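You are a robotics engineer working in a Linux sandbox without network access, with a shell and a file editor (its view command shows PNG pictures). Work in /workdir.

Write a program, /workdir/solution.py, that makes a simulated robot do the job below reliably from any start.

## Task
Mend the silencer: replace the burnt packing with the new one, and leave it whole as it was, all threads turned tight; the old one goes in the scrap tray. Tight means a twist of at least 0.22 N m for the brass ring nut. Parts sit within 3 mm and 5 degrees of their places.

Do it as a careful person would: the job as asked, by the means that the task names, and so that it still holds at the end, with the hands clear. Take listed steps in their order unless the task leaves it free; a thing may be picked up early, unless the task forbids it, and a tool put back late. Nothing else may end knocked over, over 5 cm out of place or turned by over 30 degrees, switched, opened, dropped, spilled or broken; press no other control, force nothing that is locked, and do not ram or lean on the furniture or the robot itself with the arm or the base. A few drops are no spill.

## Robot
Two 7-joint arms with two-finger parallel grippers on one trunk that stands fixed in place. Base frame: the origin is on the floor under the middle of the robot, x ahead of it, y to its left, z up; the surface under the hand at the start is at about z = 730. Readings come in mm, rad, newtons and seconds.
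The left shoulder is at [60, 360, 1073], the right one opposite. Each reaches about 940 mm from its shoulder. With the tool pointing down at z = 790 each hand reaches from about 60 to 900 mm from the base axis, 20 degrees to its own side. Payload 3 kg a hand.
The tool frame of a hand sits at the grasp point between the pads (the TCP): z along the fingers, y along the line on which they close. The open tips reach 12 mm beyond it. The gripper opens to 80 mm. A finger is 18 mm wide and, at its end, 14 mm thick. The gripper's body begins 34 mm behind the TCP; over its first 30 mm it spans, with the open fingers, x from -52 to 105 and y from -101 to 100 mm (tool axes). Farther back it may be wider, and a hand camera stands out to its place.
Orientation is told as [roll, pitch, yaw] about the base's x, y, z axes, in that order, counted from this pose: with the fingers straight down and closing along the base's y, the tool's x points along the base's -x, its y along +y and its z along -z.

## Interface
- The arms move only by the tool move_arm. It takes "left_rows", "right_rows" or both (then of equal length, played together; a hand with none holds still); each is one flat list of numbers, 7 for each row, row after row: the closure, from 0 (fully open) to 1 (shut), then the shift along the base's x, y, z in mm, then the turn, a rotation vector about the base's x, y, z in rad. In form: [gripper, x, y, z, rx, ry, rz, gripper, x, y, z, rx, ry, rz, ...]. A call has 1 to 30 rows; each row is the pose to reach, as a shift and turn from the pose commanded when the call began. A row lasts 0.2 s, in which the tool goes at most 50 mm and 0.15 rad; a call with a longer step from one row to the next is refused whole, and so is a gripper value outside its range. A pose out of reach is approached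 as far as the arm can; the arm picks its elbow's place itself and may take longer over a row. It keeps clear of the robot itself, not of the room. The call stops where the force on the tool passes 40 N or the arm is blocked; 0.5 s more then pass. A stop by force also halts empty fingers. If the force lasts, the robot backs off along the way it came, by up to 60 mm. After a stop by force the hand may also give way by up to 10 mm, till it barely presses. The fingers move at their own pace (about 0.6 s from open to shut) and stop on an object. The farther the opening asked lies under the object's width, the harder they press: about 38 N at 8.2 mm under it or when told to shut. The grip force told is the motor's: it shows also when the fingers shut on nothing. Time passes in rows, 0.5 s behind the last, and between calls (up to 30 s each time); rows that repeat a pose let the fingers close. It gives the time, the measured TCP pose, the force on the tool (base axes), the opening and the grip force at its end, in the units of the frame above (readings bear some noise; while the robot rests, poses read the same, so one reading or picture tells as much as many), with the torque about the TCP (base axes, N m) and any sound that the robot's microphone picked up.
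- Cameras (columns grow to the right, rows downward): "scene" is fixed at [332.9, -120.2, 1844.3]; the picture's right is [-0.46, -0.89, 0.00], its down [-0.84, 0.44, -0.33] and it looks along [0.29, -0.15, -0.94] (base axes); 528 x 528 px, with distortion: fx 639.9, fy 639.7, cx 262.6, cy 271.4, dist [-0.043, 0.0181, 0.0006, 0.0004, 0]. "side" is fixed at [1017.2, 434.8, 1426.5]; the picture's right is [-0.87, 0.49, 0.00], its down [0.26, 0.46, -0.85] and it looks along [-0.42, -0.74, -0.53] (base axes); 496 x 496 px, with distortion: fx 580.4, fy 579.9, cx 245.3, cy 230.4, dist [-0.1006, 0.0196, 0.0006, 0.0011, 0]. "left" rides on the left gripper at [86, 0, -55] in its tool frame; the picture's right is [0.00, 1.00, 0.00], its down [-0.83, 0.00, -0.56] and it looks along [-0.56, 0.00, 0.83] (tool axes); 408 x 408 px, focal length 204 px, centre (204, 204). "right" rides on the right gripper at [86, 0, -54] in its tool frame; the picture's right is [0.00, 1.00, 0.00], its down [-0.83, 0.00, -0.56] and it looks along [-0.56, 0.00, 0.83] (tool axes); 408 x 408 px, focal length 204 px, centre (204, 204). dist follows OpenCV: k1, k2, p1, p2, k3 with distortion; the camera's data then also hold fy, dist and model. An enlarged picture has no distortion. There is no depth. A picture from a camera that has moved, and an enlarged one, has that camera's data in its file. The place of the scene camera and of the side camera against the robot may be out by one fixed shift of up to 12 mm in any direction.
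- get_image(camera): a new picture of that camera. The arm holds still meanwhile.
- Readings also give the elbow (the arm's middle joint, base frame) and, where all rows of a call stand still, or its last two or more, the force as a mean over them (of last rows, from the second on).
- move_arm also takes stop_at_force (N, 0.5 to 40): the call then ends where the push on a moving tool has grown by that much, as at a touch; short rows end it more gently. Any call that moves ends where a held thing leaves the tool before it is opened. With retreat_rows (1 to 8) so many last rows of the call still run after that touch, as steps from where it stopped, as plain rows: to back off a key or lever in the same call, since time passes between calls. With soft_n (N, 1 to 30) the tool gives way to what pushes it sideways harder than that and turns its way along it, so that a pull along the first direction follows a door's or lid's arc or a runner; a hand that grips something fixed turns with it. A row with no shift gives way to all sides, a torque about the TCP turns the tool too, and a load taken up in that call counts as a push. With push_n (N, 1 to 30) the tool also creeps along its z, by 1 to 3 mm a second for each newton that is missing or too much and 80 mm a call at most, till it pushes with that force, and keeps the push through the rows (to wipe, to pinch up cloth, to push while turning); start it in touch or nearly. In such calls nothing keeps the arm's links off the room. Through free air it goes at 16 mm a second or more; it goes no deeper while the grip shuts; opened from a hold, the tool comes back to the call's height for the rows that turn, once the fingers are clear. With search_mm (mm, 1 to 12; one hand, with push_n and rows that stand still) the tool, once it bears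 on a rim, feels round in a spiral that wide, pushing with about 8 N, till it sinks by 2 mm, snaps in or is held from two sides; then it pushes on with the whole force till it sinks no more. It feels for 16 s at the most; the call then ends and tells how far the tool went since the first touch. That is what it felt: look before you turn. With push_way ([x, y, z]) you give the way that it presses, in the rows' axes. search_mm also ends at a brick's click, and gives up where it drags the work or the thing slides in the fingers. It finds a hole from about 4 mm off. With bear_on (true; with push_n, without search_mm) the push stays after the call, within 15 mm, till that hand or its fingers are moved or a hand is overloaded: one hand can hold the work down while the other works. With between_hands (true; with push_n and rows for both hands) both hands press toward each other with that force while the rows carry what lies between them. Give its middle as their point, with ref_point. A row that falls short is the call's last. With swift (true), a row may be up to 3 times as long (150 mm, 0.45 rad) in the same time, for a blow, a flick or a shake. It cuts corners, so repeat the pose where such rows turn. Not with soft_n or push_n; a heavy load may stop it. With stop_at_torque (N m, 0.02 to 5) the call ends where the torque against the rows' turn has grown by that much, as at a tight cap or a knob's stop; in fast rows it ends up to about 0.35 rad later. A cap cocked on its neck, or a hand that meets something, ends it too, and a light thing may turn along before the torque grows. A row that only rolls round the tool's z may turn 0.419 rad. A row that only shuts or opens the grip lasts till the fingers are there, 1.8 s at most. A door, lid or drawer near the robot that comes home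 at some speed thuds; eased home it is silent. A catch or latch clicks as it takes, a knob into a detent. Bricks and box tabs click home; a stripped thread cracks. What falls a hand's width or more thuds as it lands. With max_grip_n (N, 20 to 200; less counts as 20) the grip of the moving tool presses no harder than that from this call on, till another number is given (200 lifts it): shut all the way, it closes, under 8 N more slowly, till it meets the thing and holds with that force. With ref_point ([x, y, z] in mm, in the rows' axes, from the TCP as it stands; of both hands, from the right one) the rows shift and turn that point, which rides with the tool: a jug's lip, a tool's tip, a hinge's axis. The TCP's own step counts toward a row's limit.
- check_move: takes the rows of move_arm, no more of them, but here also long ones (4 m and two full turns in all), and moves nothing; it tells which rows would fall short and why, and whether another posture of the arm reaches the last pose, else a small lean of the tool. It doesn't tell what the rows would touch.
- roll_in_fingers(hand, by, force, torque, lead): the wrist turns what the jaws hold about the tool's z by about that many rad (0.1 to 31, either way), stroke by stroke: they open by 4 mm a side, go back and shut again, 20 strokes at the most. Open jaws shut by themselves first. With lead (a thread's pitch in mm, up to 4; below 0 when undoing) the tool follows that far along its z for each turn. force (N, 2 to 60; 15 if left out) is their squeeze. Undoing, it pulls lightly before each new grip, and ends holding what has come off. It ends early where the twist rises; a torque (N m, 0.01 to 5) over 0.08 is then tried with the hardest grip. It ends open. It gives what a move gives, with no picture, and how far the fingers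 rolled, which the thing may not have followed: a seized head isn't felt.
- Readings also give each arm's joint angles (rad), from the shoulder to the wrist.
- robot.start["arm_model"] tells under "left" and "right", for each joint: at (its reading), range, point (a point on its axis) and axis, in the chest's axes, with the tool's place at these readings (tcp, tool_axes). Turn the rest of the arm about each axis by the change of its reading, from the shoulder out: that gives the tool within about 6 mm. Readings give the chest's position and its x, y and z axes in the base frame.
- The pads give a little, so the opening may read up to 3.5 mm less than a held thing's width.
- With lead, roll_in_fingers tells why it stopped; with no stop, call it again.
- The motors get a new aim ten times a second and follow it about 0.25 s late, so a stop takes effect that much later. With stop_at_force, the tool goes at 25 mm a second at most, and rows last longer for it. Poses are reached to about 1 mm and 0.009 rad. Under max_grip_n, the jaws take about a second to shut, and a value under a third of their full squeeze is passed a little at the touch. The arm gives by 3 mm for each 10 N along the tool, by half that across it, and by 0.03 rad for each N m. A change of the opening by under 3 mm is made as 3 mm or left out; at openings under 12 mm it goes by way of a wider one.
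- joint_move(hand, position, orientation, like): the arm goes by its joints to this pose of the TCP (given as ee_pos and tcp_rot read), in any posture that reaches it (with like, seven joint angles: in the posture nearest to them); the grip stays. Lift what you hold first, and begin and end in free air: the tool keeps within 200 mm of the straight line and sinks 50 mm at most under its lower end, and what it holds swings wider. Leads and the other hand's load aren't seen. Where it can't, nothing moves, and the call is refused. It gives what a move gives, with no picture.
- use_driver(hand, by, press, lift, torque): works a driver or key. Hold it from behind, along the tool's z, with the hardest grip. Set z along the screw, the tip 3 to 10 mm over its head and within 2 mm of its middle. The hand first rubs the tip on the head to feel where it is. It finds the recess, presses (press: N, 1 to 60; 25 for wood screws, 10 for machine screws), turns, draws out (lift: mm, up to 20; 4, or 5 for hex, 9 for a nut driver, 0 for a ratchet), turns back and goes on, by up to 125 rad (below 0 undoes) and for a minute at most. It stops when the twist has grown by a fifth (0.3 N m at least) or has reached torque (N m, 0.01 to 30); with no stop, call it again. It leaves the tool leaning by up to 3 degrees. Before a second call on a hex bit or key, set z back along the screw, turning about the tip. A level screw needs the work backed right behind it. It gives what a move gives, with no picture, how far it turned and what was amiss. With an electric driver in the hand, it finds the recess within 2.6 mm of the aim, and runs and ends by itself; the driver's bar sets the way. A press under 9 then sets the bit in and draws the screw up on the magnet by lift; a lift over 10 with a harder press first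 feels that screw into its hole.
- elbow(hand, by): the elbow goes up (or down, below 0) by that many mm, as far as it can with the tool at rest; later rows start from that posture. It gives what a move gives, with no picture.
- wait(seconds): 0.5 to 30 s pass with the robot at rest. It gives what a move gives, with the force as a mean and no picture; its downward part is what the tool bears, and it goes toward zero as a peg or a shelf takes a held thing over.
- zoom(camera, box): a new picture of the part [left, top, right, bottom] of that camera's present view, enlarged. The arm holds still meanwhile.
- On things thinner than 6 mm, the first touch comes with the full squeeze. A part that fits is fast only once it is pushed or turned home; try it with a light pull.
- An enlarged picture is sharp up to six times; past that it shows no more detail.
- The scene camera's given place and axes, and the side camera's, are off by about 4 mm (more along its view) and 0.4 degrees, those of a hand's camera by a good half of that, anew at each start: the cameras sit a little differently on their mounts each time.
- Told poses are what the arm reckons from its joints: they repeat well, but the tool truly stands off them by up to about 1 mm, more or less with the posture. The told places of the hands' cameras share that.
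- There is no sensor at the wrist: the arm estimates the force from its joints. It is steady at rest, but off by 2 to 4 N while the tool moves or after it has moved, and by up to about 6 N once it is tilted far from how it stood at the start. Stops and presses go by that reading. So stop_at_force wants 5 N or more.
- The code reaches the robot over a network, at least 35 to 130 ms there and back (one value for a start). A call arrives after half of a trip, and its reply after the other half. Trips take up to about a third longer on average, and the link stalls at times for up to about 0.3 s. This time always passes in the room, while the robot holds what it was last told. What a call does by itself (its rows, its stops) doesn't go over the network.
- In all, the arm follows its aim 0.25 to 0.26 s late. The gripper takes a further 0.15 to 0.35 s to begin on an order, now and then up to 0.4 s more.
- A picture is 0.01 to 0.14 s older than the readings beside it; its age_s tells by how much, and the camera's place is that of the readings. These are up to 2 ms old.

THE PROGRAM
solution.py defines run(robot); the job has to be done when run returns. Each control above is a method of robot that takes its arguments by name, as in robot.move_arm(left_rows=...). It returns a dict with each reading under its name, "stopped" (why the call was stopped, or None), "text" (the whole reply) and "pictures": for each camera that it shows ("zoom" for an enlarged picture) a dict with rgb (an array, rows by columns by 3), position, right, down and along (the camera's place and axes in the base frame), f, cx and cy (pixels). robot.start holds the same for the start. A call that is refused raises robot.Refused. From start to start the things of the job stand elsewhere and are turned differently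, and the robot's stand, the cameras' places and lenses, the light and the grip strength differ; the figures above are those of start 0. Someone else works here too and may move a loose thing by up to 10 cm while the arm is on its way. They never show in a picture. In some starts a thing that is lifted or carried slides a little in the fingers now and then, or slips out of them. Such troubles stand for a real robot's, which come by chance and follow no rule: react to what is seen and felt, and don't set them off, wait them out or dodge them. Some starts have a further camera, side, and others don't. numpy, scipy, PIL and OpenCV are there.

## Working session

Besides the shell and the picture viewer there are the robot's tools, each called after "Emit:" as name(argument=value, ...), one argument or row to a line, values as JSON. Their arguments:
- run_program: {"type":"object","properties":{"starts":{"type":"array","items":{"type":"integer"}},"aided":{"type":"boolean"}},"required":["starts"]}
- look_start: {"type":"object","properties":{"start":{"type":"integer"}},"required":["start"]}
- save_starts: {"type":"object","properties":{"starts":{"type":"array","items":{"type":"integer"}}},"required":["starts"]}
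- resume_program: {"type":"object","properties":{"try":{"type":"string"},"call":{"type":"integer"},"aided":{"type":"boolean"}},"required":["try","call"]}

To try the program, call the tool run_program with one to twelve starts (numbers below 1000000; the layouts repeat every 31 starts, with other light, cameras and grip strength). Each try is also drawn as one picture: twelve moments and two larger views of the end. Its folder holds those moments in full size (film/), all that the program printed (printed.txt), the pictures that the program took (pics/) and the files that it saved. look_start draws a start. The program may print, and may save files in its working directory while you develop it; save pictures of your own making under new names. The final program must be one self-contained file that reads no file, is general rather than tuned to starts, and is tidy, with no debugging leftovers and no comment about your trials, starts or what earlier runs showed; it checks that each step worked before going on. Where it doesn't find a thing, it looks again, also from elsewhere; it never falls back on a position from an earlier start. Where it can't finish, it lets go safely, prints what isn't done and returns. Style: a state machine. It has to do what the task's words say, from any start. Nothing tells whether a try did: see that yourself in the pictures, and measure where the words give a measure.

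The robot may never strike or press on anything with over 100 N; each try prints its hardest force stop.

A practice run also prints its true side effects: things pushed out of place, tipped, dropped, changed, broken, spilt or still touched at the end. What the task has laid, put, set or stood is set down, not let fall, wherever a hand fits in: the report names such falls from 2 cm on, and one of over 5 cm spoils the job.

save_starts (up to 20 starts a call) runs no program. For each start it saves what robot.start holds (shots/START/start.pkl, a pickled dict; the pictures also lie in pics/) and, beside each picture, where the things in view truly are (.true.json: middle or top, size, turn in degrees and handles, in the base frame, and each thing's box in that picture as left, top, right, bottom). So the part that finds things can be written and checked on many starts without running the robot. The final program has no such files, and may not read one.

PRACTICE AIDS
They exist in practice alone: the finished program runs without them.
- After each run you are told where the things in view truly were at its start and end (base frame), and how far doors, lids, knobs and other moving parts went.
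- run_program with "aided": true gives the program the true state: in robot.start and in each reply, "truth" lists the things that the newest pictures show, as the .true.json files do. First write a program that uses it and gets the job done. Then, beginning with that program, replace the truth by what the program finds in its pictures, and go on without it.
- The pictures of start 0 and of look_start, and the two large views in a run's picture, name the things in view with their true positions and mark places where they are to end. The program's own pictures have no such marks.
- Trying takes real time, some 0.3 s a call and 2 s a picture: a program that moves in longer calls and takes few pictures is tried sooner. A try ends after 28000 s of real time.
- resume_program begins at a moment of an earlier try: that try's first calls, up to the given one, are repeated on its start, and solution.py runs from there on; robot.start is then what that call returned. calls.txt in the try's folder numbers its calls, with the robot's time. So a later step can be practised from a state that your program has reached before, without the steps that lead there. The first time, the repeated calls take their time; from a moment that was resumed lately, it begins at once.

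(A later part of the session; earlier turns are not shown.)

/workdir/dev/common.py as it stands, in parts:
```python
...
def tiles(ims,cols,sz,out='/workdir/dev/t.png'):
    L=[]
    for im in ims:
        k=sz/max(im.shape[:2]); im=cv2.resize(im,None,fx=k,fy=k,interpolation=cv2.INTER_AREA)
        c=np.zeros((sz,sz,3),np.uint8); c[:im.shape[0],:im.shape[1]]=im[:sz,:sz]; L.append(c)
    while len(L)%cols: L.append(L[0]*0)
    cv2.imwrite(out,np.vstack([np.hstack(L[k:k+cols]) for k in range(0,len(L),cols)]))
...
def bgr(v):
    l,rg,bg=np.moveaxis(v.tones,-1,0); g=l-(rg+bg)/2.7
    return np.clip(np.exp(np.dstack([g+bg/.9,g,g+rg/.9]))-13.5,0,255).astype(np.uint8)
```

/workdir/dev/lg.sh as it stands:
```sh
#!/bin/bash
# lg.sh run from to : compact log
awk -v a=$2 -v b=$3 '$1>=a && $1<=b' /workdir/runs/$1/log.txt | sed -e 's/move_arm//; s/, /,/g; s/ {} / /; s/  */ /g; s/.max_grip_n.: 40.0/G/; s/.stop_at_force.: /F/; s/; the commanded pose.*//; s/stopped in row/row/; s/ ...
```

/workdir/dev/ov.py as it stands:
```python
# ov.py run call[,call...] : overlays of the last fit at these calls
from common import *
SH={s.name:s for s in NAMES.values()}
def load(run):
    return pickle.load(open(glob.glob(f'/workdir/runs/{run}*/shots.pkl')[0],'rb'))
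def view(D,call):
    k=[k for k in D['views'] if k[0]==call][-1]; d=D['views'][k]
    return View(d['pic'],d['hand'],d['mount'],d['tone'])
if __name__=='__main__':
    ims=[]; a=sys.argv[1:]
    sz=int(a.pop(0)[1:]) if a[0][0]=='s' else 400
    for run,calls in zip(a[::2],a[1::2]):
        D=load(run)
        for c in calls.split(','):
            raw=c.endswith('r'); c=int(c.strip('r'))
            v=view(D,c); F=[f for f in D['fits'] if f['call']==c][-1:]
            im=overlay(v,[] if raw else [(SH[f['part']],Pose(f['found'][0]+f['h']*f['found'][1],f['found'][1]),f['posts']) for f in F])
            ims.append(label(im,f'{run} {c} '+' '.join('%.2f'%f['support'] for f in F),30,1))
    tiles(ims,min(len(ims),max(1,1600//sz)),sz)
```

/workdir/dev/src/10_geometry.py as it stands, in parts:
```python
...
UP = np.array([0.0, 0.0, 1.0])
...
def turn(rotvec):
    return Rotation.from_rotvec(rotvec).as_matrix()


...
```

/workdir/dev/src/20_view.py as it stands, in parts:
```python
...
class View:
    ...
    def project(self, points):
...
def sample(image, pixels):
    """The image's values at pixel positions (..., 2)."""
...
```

```bash
cd /workdir; dev/lg.sh 018_start8 20 125 170 | grep -v "{G}"
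```

```text
20 35s 19 {F6.0} [753.4,322.1,938.3] [0.002,0.002,-0.058] F [-2.2,0.0,1.3] w 0.0 q7 0.129 el [305.0,387.0,1288.0] row 13: TOUCH
21 37s 7 [753.1,321.8,978.3] [0.0,0.002,-0.058] F [-3.6,-0.1,-1.8] w 0.0 q7 0.117 el [294.0,385.0,1300.0] 
22 39s fit ring nut sup 0.93 n 1004 [752.8,322.2,730.3] lean 0.0 ERR [-0.2,0.2,0.3] 0 tint 0.80 mount [0.221,-1.56,-1.185,-0.002,-0.005,-0.003]
22 39s == map_bench None None
22 39s == decide None None
22 39s == search new packing None
23 42s 7 [653.3,327.7,1079.7] [0.0,0.002,-0.058] F [-1.6,0.3,-2.2] w 79.7 q7 0.038 el [184.0,367.0,1375.0] 
24 42s fit new packing sup 0.98 n 369 [675.6,468.1,786.3] lean 0.6 ERR [-0.4,0.1,0.3] 0 tint 1.00
25 49s 9 [675.3,470.3,912.4] [0.002,0.0,0.173] F [-2.8,-0.5,-2.9] w 79.7 q7 0.093 el [256.0,424.0,1326.0] 
27 49s fit new packing sup 0.89 n 365 [675.3,468.4,786.4] lean 0.2 ERR [-0.7,0.4,0.4] 0 tint 1.00
27 49s fit new packing sup 0.89 n 365 [675.2,468.4,786.2] lean 0.0 ERR [-0.8,0.4,0.2] 0 tint 1.00
28 49s == decide new packing None
28 49s == unscrew ring nut bench
29 56s 24 [752.7,322.2,958.9] [-0.002,-0.002,-2.641] F [-0.8,0.4,-1.1] w 79.7 q7 -2.304 el [303.0,437.0,1277.0] 
31 60s 10 {F10.0} [752.9,322.0,924.5] [-0.002,-0.002,-2.641] F [-1.0,0.5,-2.0] w 57.5 q7 -2.286 el [312.0,440.0,1265.0] 
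32 61s 3 [752.9,322.0,924.6] [-0.002,-0.002,-2.641] F [-1.1,0.5,-1.8] w 57.5 q7 -2.286 el [312.0,440.0,1265.0] 
33 121s roll_in_fingers 0 {'hand': 'left','by': -12.566370614359172,'force': 30,'lead': -1.5} [753.6,322.3,927.2] [0.0,-0.009,0.504] F [-2.5,0.3,-2.0] w 53.5 q7 0.565 el 
34 127s 27 [752.7,322.2,930.6] [0.004,0.004,-2.637] F [-1.0,0.4,-2.0] w 53.5 q7 -2.367 el [307.0,414.0,1280.0] 
35 128s 3 [753.0,322.2,926.9] [0.004,0.004,-2.635] F [-1.4,1.2,-1.0] w 53.5 q7 -2.365 el [308.0,414.0,1278.0] 
36 181s roll_in_fingers 0 {'hand': 'left','by': -12.566370614359172,'force': 30,'lead': -1.5} [753.1,321.9,930.1] [0.002,-0.007,0.503] F [-1.8,-0.1,-2.2] w 53.5 q7 0.543 
37 187s 27 [753.1,322.1,933.3] [0.002,0.0,-2.635] F [0.0,0.9,-1.2] w 53.5 q7 -2.391 el [307.0,406.0,1282.0] 
38 188s 3 [753.0,321.8,929.5] [0.002,0.0,-2.635] F [-2.2,1.1,-1.0] w 53.5 q7 -2.389 el [308.0,406.0,1281.0] 
39 198s roll_in_fingers 0 {'hand': 'left','by': -12.566370614359172,'force': 30,'lead': -1.5} [752.7,322.3,935.0] [0.002,0.002,2.075] F [-0.9,1.1,-1.9] w 34.4 q7 2.0 el [
39 198s == lift ring nut bench
40 200s 7 {F25.0} [752.7,322.5,959.9] [0.0,0.002,2.075] F [-1.9,0.7,-5.0] w 34.4 q7 2.007 el [294.0,309.0,1295.0] 
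41 200s fit ring nut sup 0.99 n 110 [752.3,322.5,954.4] lean 0.5 ERR [-0.7,0.5,0.4] 0 tint 0.99
41 200s fit ring nut sup 0.95 n 110 [752.6,322.1,954.7] lean 0.1 ERR [-0.4,0.1,0.7] 0 tint 0.99
41 200s == carry ring nut bench
43 204s 30 [734.0,235.0,898.3] [0.002,-0.002,0.726] F [-1.7,1.3,-1.0] w 0.0 q7 0.876 el [302.0,305.0,1285.0] row 15: the held thing left the tool
43 204s !! carry ['heard: thud']
43 204s !! SLID brass ring nut [1.0,-0.0,6.0] [-3.0,5.0,161.0] at [733. 241. 737.] tilt 0 carry
43 204s !! setback the arm was stopped: row 15: the held thing left the tool
43 204s == recover ring nut bench
44 207s wait 0 {'seconds': 1.5} [734.0,234.9,898.4] [0.002,-0.002,0.726] F [-2.2,1.8,-0.8] w 0.0 q7 0.876 el [302.0,305.0,1285.0] 
46 210s 8 [733.6,234.8,947.9] [0.002,-0.002,0.726] F [-1.3,1.3,-2.4] w 57.7 q7 0.88 el [287.0,308.0,1302.0] 
47 212s == decide ring nut bench
47 212s == search ring nut bench
48 214s 11 [634.8,253.2,1080.3] [-0.002,0.0,-0.184] F [-1.6,1.5,-1.1] w 79.7 q7 0.003 el [173.0,340.0,1379.0] 
49 214s fit ring nut sup 1.00 n 177 [733.1,241.2,737.9] lean 0.2 ERR [0.1,0.2,0.9] 0 tint 1.00
50 221s 9 [642.9,257.2,831.4] [-0.002,0.0,-0.175] F [-1.9,0.2,-2.6] w 79.7 q7 0.017 el [280.0,326.0,1312.0] 
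52 221s fit ring nut sup 0.95 n 163 [733.4,241.4,737.3] lean 0.4 ERR [0.4,0.4,0.3] 0 tint 1.00
52 221s fit ring nut sup 0.95 n 163 [733.1,241.4,737.5] lean 0.0 ERR [0.1,0.4,0.5] 0 tint 1.00
53 221s == decide ring nut bench
53 221s == reach end cap bench
57 230s 8 [752.5,322.0,956.1] [0.0,-0.199,0.202] F [-1.5,0.7,-0.1] w 79.7 q7 0.288 el [275.0,338.0,1318.0] 
57 230s == grasp end cap bench
59 232s 3 [752.5,322.0,956.1] [0.0,-0.199,0.202] F [-1.7,0.8,-0.2] w 79.7 q7 0.288 el [275.0,338.0,1318.0] 
60 235s 11 {F7.0} [753.1,322.1,911.3] [0.0,-0.199,0.202] F [-1.1,1.6,-1.0] w 79.7 q7 0.291 el [292.0,336.0,1302.0] 
61 237s == lift end cap bench
62 240s 14 {F25.0} [752.7,322.1,968.2] [0.0,-0.199,0.202] F [-2.7,2.3,-3.3] w 55.7 q7 0.288 el [271.0,338.0,1321.0] 
63 240s fit end cap sup 0.84 n 172 [752.6,322.6,957.3] lean 0.4 ERR [-0.4,0.6,0.3] 0 tint 0.85
63 240s fit end cap sup 0.84 n 172 [752.4,322.6,957.3] lean 0.0 ERR [-0.6,0.6,0.3] 0 tint 0.85
63 240s == carry end cap bench
65 245s 17 [768.0,145.5,806.7] [0.004,-0.201,-0.295] F [-0.9,2.0,-1.6] w 55.7 q7 0.056 el [343.0,286.0,1219.0] 
65 245s == align end cap bench
66 245s fit end cap sup 0.78 n 174 [767.8,145.9,795.9] lean 0.7 ERR [-0.2,0.9,-0.1] 0 tint 0.81
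66 245s fit end cap sup 0.80 n 174 [767.7,146.0,795.9] lean 0.3 ERR [-0.3,1.0,-0.1] 0 tint 0.82
67 247s 3 [768.0,145.5,806.5] [0.004,-0.201,-0.295] F [-0.7,2.0,-1.6] w 55.7 q7 0.056 el [343.0,286.0,1219.0] 
67 247s == set_down end cap bench
68 252s 26 {F7.0} [768.9,145.5,752.5] [0.002,-0.201,-0.295] F [-1.2,1.7,0.3] w 55.9 q7 0.058 el [357.0,281.0,1184.0] row 26: TOUCH
68 252s == release end cap bench
70 256s 8 [768.4,145.3,802.2] [0.002,-0.201,-0.295] F [-1.2,1.0,-2.1] w 78.8 q7 0.054 el [344.0,286.0,1216.0] 
71 256s fit end cap sup 0.91 n 187 [768.5,146.0,741.7] lean 0.2 ERR [-0.5,1.0,0.7] 0 tint 1.00
71 256s fit end cap sup 0.54 n 246 [768.5,146.0,744.7] lean 179.9 ERR [-0.5,1.0,3.7] 0 tint 0.95
71 256s fit end cap sup 0.91 n 187 [768.4,146.0,741.8] lean 0.0 ERR [-0.6,1.0,0.8] 0 tint 1.00
71 256s == decide end cap bench
71 256s == reach sleeve bench
75 264s 11 [753.8,322.3,942.0] [0.0,0.0,-0.058] F [-2.8,1.6,-1.7] w 78.8 q7 0.0 el [301.0,348.0,1293.0] 
75 264s == grasp sleeve bench
77 266s 3 [753.8,322.2,942.1] [0.002,0.0,-0.058] F [-2.9,1.7,-1.8] w 78.8 q7 0.0 el [301.0,348.0,1293.0] 
78 267s 3 [752.3,322.0,941.7] [0.002,0.0,-0.049] F [-0.5,0.0,-0.9] w 78.8 q7 0.009 el [300.0,348.0,1294.0] 
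79 270s 12 {F7.0} [752.8,322.3,892.8] [0.002,0.0,-0.049] F [-2.1,0.6,0.2] w 78.8 q7 0.009 el [315.0,347.0,1277.0] 
80 272s == lift sleeve bench
81 279s 30 {F25.0} [752.3,322.0,1041.5] [0.002,0.0,-0.049] F [-1.5,0.8,-4.1] w 56.6 q7 0.009 el [278.0,349.0,1316.0] 
82 281s 8 {F25.0} [752.1,322.4,1071.2] [0.002,0.0,-0.049] F [-2.1,0.8,-4.2] w 56.4 q7 0.009 el [274.0,349.0,1319.0] 
83 281s fit sleeve sup 0.95 n 352 [752.6,322.7,1010.2] lean 0.1 ERR [-0.4,0.7,0.2] 0 tint 0.74
83 281s fit sleeve sup 0.97 n 353 [752.6,322.7,1010.2] lean 0.0 ERR [-0.4,0.7,0.2] 0 tint 0.74
83 281s == carry sleeve bench
85 286s 17 [671.2,169.9,911.5] [0.0,-0.001,-0.298] F [-0.6,1.4,-3.6] w 56.4 q7 0.045 el [268.0,308.0,1319.0] 
85 286s == align sleeve bench
86 286s fit sleeve sup 0.91 n 354 [671.5,169.9,850.1] lean 0.2 ERR [-0.5,0.9,0.1] 0 tint 0.46
86 286s fit sleeve sup 0.91 n 354 [671.5,170.0,850.1] lean 0.1 ERR [-0.5,1.0,0.1] 0 tint 0.46
87 288s 3 [671.2,169.9,911.2] [0.0,-0.001,-0.298] F [-0.5,1.4,-3.7] w 56.4 q7 0.045 el [269.0,308.0,1319.0] 
87 288s == set_down sleeve bench
88 294s 26 {F7.0} [672.1,169.6,856.1] [0.0,-0.001,-0.298] F [-1.0,0.4,-0.5] w 56.4 q7 0.054 el [291.0,302.0,1297.0] row 26: TOUCH
88 294s == release sleeve bench
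90 297s 8 [671.8,169.9,905.9] [0.0,-0.001,-0.298] F [-2.4,2.0,-2.4] w 79.4 q7 0.045 el [271.0,307.0,1317.0] 
91 297s fit sleeve sup 0.95 n 419 [672.4,169.9,795.0] lean 0.1 ERR [0.4,0.9,0.0] 0 tint 0.80
91 297s fit sleeve sup 0.95 n 419 [672.3,169.9,795.1] lean 0.0 ERR [0.3,0.9,0.1] 0 tint 0.79
91 297s == decide sleeve bench
91 297s == reach burnt packing tray
95 308s 23 [753.0,322.4,932.2] [0.004,0.951,-2.671] F [-0.6,2.3,-0.7] w 79.4 q7 -0.908 el [274.0,317.0,1316.0] 
95 308s == grasp burnt packing tray
97 310s 3 [752.9,322.3,932.2] [0.004,0.951,-2.671] F [-0.8,2.4,-0.9] w 72.4 q7 -0.908 el [274.0,317.0,1316.0] 
98 314s 14 {F7.0} [753.3,322.0,875.5] [0.004,0.951,-2.671] F [0.7,2.2,-2.2] w 72.4 q7 -0.735 el [300.0,310.0,1289.0] 
99 315s == lift burnt packing tray
100 322s 30 {F25.0} [753.2,322.5,1021.7] [0.004,0.949,-2.67] F [-1.0,1.0,-5.6] w 49.7 q7 -1.23 el [233.0,331.0,1348.0] 
101 324s 7 {F25.0} [753.0,322.2,1046.7] [0.004,0.949,-2.669] F [-0.7,2.3,-4.7] w 49.7 q7 -1.321 el [222.0,335.0,1356.0] 
102 324s fit burnt packing sup 0.98 n 190 [753.3,322.5,1002.8] lean 0.1 ERR [0.3,0.5,0.8] 0 tint 0.99
102 324s fit burnt packing sup 0.96 n 190 [753.2,322.4,1002.8] lean 0.1 ERR [0.2,0.4,0.8] 0 tint 0.99
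102 324s == carry burnt packing tray
103 324s check_move left hand would fall short: row 5,6,7,8,9,10,11,12 (row 5: the arm is stretched; short by 9.0 mm and 0.244 rad; another posture of th
104 324s check_move left hand would fall short: row 6,7 (row 6: the arm is stretched; short by 2.0 mm and 0.07 rad; another posture of the arm reaches the last
105 324s check_move left hand would fall short: row 5,6,7,8,9 (row 5: the arm is stretched; short by 4.0 mm and 0.087 rad; another posture of the arm reache
106 324s check_move left hand would fall short: row 6,7,8 (row 6: the arm is stretched; short by 14.0 mm and 0.297 rad; another posture of the arm reaches the
108 330s 16 [600.6,281.8,885.0] [0.005,0.953,-2.749] F [0.4,3.5,-1.0] w 49.7 q7 -0.497 el [211.0,318.0,1360.0] 
108 330s == align burnt packing tray
109 330s fit burnt packing sup 0.86 n 191 [601.1,281.9,841.2] lean 0.1 ERR [1.1,0.9,1.2] 0 tint 1.00
109 330s fit burnt packing sup 0.86 n 190 [601.1,281.9,841.2] lean 0.1 ERR [1.1,0.9,1.2] 0 tint 1.00
111 332s 3 [600.7,281.8,885.0] [0.005,0.953,-2.749] F [0.4,3.6,-1.0] w 49.7 q7 -0.497 el [211.0,318.0,1360.0] 
112 333s 3 [599.3,282.0,885.0] [0.007,0.953,-2.749] F [0.7,2.5,-3.9] w 49.7 q7 -0.496 el [210.0,318.0,1360.0] 
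112 333s == set_down burnt packing tray
113 338s 24 {F7.0} [599.3,281.7,834.5] [0.005,0.951,-2.751] F [-1.4,1.9,-2.4] w 49.7 q7 -0.363 el [244.0,304.0,1337.0] row 22: TOUCH
113 338s == release burnt packing tray
115 342s 8 [598.8,281.9,884.6] [0.005,0.953,-2.751] F [-1.2,1.6,-3.0] w 72.7 q7 -0.497 el [210.0,318.0,1360.0] 
116 342s fit burnt packing sup 0.89 n 229 [600.0,281.7,790.6] lean 0.2 ERR [1.0,0.7,0.6] 0 tint 1.00
116 342s fit burnt packing sup 0.89 n 229 [599.8,281.6,790.5] lean 0.0 ERR [0.8,0.6,0.5] 0 tint 0.99
116 342s == decide burnt packing tray
116 342s == reach new packing tube
120 352s 27 [674.2,468.1,887.1] [-0.003,-0.007,0.173] F [-2.3,0.9,-0.6] w 79.7 q7 -0.014 el [271.0,395.0,1320.0] 
121 352s fit new packing sup 0.94 n 351 [675.3,468.4,786.7] lean 0.3 ERR [-0.7,0.4,0.7] 0 tint 1.00
121 352s fit new packing sup 0.94 n 351 [675.2,468.5,786.6] lean 0.0 ERR [-0.8,0.5,0.6] 0 tint 1.00
121 352s == grasp new packing tube
123 354s 3 [674.2,468.1,887.2] [-0.003,-0.007,0.173] F [-2.2,1.0,-0.6] w 72.7 q7 -0.016 el [270.0,395.0,1320.0] 
124 356s 3 [675.7,469.2,887.3] [0.002,0.004,0.173] F [-1.8,0.3,-0.7] w 72.7 q7 -0.01 el [273.0,395.0,1319.0] 
125 359s 13 {F7.0} [675.8,469.2,834.9] [0.002,0.004,0.173] F [-3.3,-0.1,-1.0] w 72.7 q7 -0.012 el [295.0,399.0,1296.0] 
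```

View /workdir/runs/018_start8/film.png

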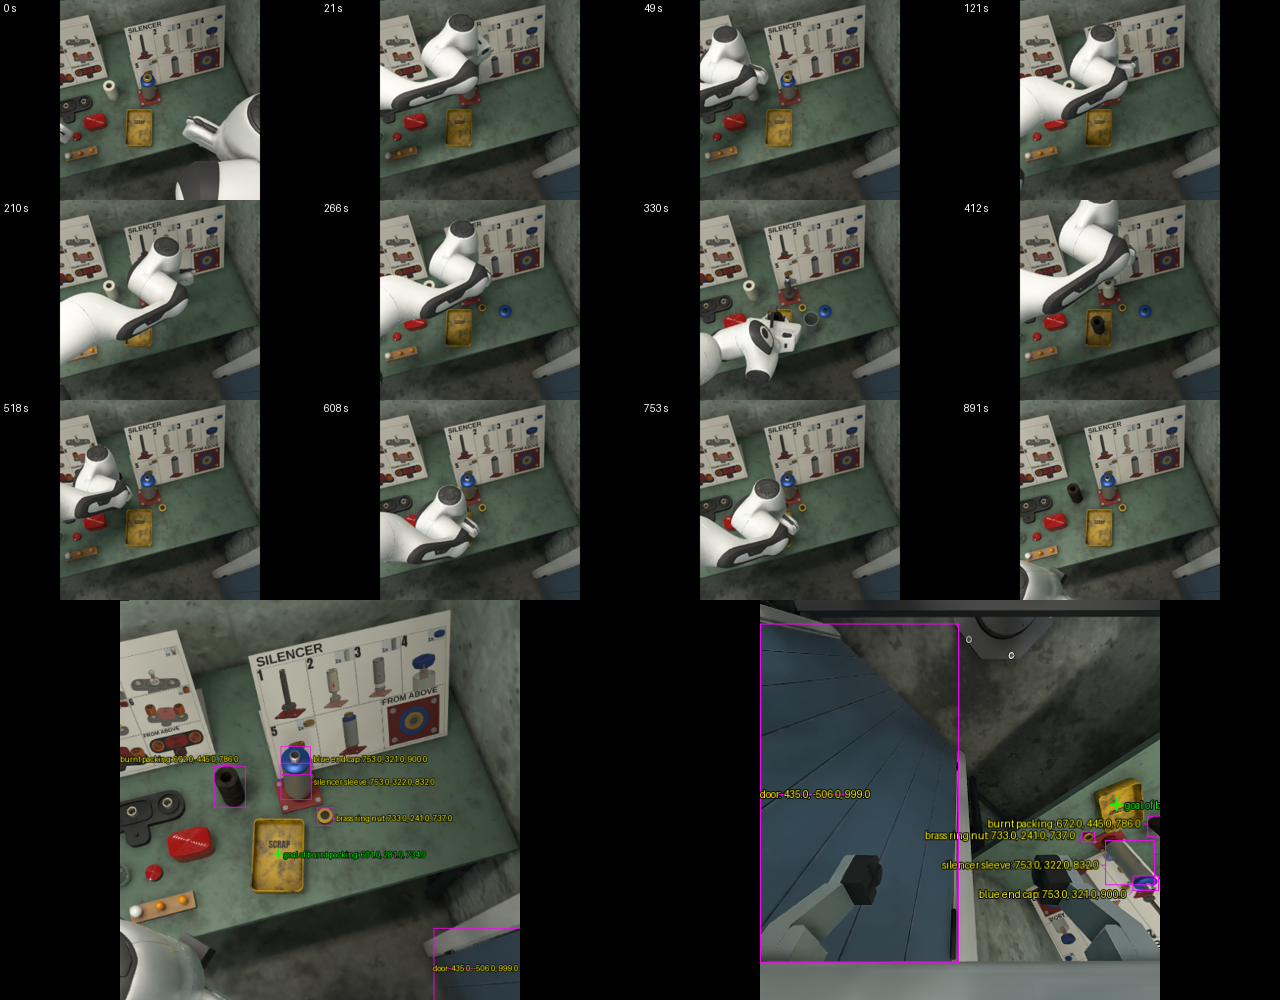

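```bash
cd /workdir; dev/lg.sh 018_start10 140 166 170 | grep -v "{G}"; cd dev; python3 ov.py s400 018_start2 7r,8,13r,14 018_start10 7r,8,151,152
```

```text
141 381s 8 [631.5,-197.1,900.0] [0.016,0.95,1.348] F [2.3,4.1,1.0] w 72.0 q7 -0.721 el [284.0,-199.0,1248.0] 
142 381s fit burnt packing sup 0.88 n 229 [631.7,-194.8,789.2] lean 0.2 ERR [0.7,2.2,-0.8] 0 tint 0.99
142 381s fit burnt packing sup 0.85 n 229 [631.8,-194.7,789.2] lean 0.0 ERR [0.8,2.3,-0.8] 0 tint 1.00
142 381s == decide burnt packing tray
142 381s == reach new packing tube
146 388s 16 [832.6,-102.9,888.5] [0.002,-0.499,0.328] F [2.3,-1.1,0.9] w 80.0 q7 -0.061 el [336.0,-261.0,1217.0] 
147 388s fit new packing sup 0.94 n 327 [831.9,-103.2,787.5] lean 0.4 ERR [-0.1,-0.2,1.5] 0 tint 0.67
147 388s fit new packing sup 0.89 n 327 [831.7,-103.2,787.7] lean 0.0 ERR [-0.3,-0.2,1.7] 0 tint 0.67
147 388s == grasp new packing tube
149 390s 3 [831.2,-103.3,888.9] [0.002,-0.499,0.328] F [3.0,-0.8,0.8] w 72.0 q7 -0.061 el [335.0,-261.0,1218.0] 
150 394s 13 {F7.0} [831.5,-102.9,837.7] [0.002,-0.499,0.328] F [1.2,0.3,2.6] w 72.0 q7 -0.063 el [348.0,-258.0,1188.0] 
151 395s == lift new packing tube
152 399s 13 {F25.0} [831.4,-102.7,891.2] [0.002,-0.497,0.328] F [2.0,1.0,0.4] w 48.9 q7 -0.058 el [335.0,-262.0,1219.0] 
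153 399s fit new packing sup 0.77 n 248 [832.0,-102.1,838.0] lean 1.7 ERR [-0.0,0.9,3.0] 0 tint 0.23
153 399s fit new packing sup 0.75 n 278 [831.9,-102.1,836.3] lean 0.0 ERR [-0.1,0.9,1.3] 0 tint 0.23
154 399s fit new packing sup 0.79 n 242 [832.2,-102.0,837.9] lean 1.9 ERR [0.2,1.0,2.9] 0 tint 0.28
154 399s fit new packing sup 0.78 n 278 [831.9,-102.1,836.3] lean 0.0 ERR [-0.1,0.9,1.3] 0 tint 0.29
155 400s wait 0 {'seconds': 0.5} [831.4,-102.7,891.1] [0.002,-0.497,0.328] F [1.8,0.9,0.5] w 48.9 q7 -0.058 el [335.0,-262.0,1219.0] 
155 400s !! setback the new packing doesn't show in the fingers
155 400s == recover new packing tube
156 403s wait 0 {'seconds': 1.5} [831.4,-102.7,891.1] [0.002,-0.497,0.328] F [1.9,0.8,0.5] w 48.9 q7 -0.058 el [335.0,-262.0,1219.0] 
156 403s == lift new packing tube
157 404s 3 {F25.0} [831.4,-102.7,891.1] [0.002,-0.497,0.328] F [1.8,0.9,0.5] w 48.9 q7 -0.058 el [335.0,-262.0,1219.0] 
158 404s fit new packing sup 0.77 n 248 [832.0,-102.1,838.0] lean 1.7 ERR [-0.0,0.9,3.0] 0 tint 0.33
158 404s fit new packing sup 0.74 n 278 [831.9,-102.1,836.3] lean 0.0 ERR [-0.1,0.9,1.3] 0 tint 0.34
158 404s == carry new packing tube
160 409s 19 [757.9,-304.3,1057.6] [0.005,-0.496,0.077] F [2.8,1.2,-0.2] w 48.9 q7 -0.054 el [223.0,-337.0,1355.0] 
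160 409s == align new packing tube
161 409s fit new packing sup 0.87 n 278 [758.2,-303.8,1002.3] lean 0.9 ERR [0.2,0.2,1.3] 0 tint 0.80
161 409s fit new packing sup 0.81 n 280 [757.8,-303.8,1002.4] lean 0.2 ERR [-0.2,0.2,1.4] 0 tint 0.80
162 411s 3 [757.7,-304.1,1057.9] [0.002,-0.51,0.086] F [2.2,2.1,-0.2] w 48.9 q7 -0.065 el [222.0,-337.0,1356.0] 
162 411s == set_down new packing tube
163 417s 30 {F7.0} [758.2,-304.4,983.0] [0.002,-0.511,0.086] F [2.3,2.0,2.8] w 48.9 q7 -0.122 el [252.0,-328.0,1335.0] 
164 424s 30 {F7.0} [758.6,-304.8,909.6] [0.002,-0.511,0.086] F [4.7,-0.4,2.1] w 48.9 q7 -0.162 el [286.0,-327.0,1306.0] 
165 426s 8 {F7.0} [758.6,-304.5,895.0] [0.002,-0.511,0.086] F [4.9,-1.3,2.2] w 48.9 q7 -0.168 el [293.0,-327.0,1299.0] 
165 426s == release new packing tube
166 428s !! SLID new packing [26.0,-1.0,50.0] [30.0,-1.0,56.0] at [ 760. -305. 831.] tilt 0 releaseTraceback (most recent call last):
  File "/workdir/dev/ov.py", line 16, in <module>
    v=view(D,c); F=[f for f in D['fits'] if f['call']==c][-1:]
  File "/workdir/dev/ov.py", line 7, in view
    k=[k for k in D['views'] if k[0]==call][-1]; d=D['views'][k]
      ~~~~~~~~~~~~~~~~~~~~~~~~~~~~~~~~~~~~~^^^^
IndexError: list index out of range
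```

View /workdir/dev/t.png

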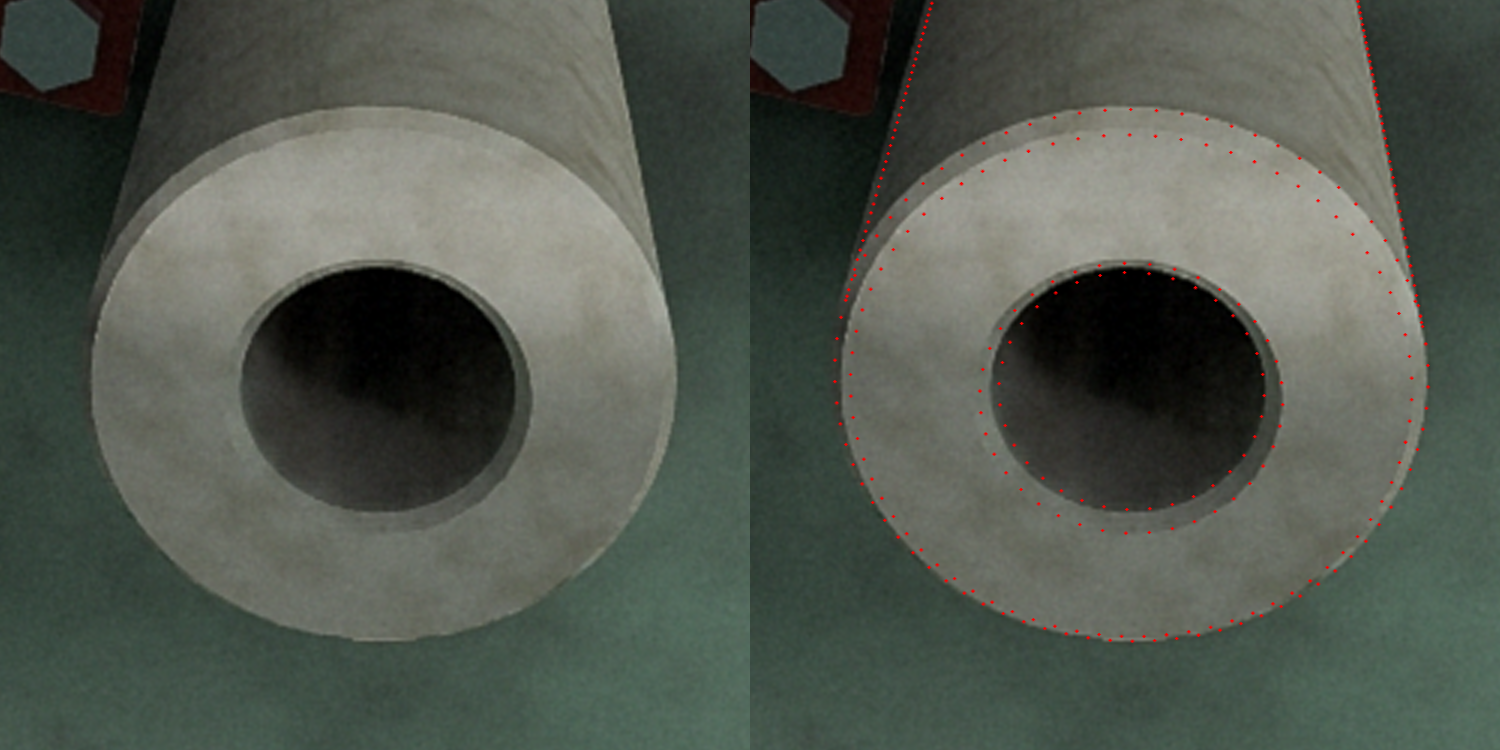

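```bash
cd /workdir/dev; python3 ov.py s400 018_start2 3r,7r,8,13r 018_start10 3r,7r,8,153
```

```text
(no output)
```

View /workdir/dev/t.png

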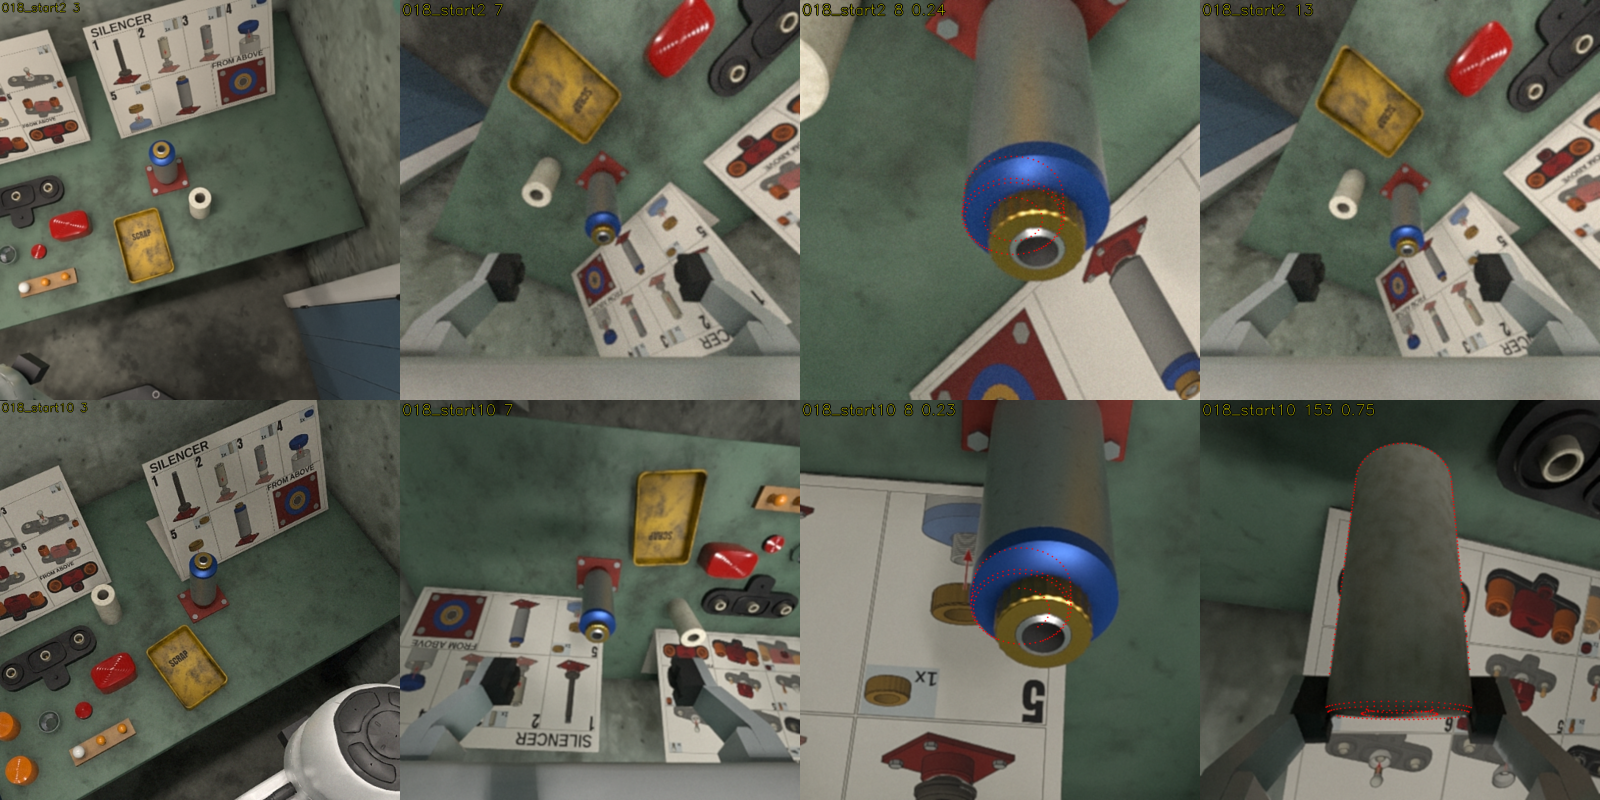

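```bash
cd /workdir/dev; cat > t11.py <<'E'
from ov import *
ims=[]
for run,call in(('018_start8',49),('018_start8',51),('018_start8',23+1)):
    D=load(run); v=view(D,call); foot=np.array(D['bench']['foot'])
    for h in (8,):
        g=np.mgrid[-100:100:0.4,-100:100:0.4]; a=math.radians(-45); R=turn(a*UP)
        P=np.dstack([g[0],g[1],np.full(g[0].shape,h)])@R.T+foot
        im=sample(bgr(v).astype(np.float32),v.project(P)).astype(np.uint8).copy()
        for k in (-45,-33,0,33,45): 
            u=int((k+100)/.4); cv2.line(im,(u,0),(u,500),(0,255,255),1); cv2.line(im,(0,u),(500,u),(0,255,255),1)
        ims.append(im)
D=load('018_start8'); 
for c in (121,): ims.append(bgr(view(D,c)))
tiles(ims,4,400)
E
python3 t11.py; grep -n "zoom\|get_image" ../runs/018_start8/log.txt | awk '{print $1}' | tr '\n' ' ' | cut -c1-600
```

```text
4:3 5:4 8:7 9:8 13:10 16:13 18:15 20:17 32:24 35:26 36:27 39:28 55:41 71:49 74:51 75:52 78:53 90:63 96:66 105:71 122:83 128:86 137:91 152:102 162:109 165:110 173:116 180:121 191:128 197:131 209:138 216:143 226:149 232:152 245:160 252:165 264:172 270:175 280:180 289:185 299:191 305:194 315:199 322:204 332:210 338:213 341:214 348:219 356:224 367:231 373:234 382:239 389:244 399:250 405:253 408:254 415:259 423:264 433:270 439:273 448:278 455:283 465:289 471:292 474:293 481:298 489:303 499:309 505:312 515:317 522:322 532:328 538:331 541:332 548:337 556:342 567:349 573:352 582:357 589:362 599:368 60
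```

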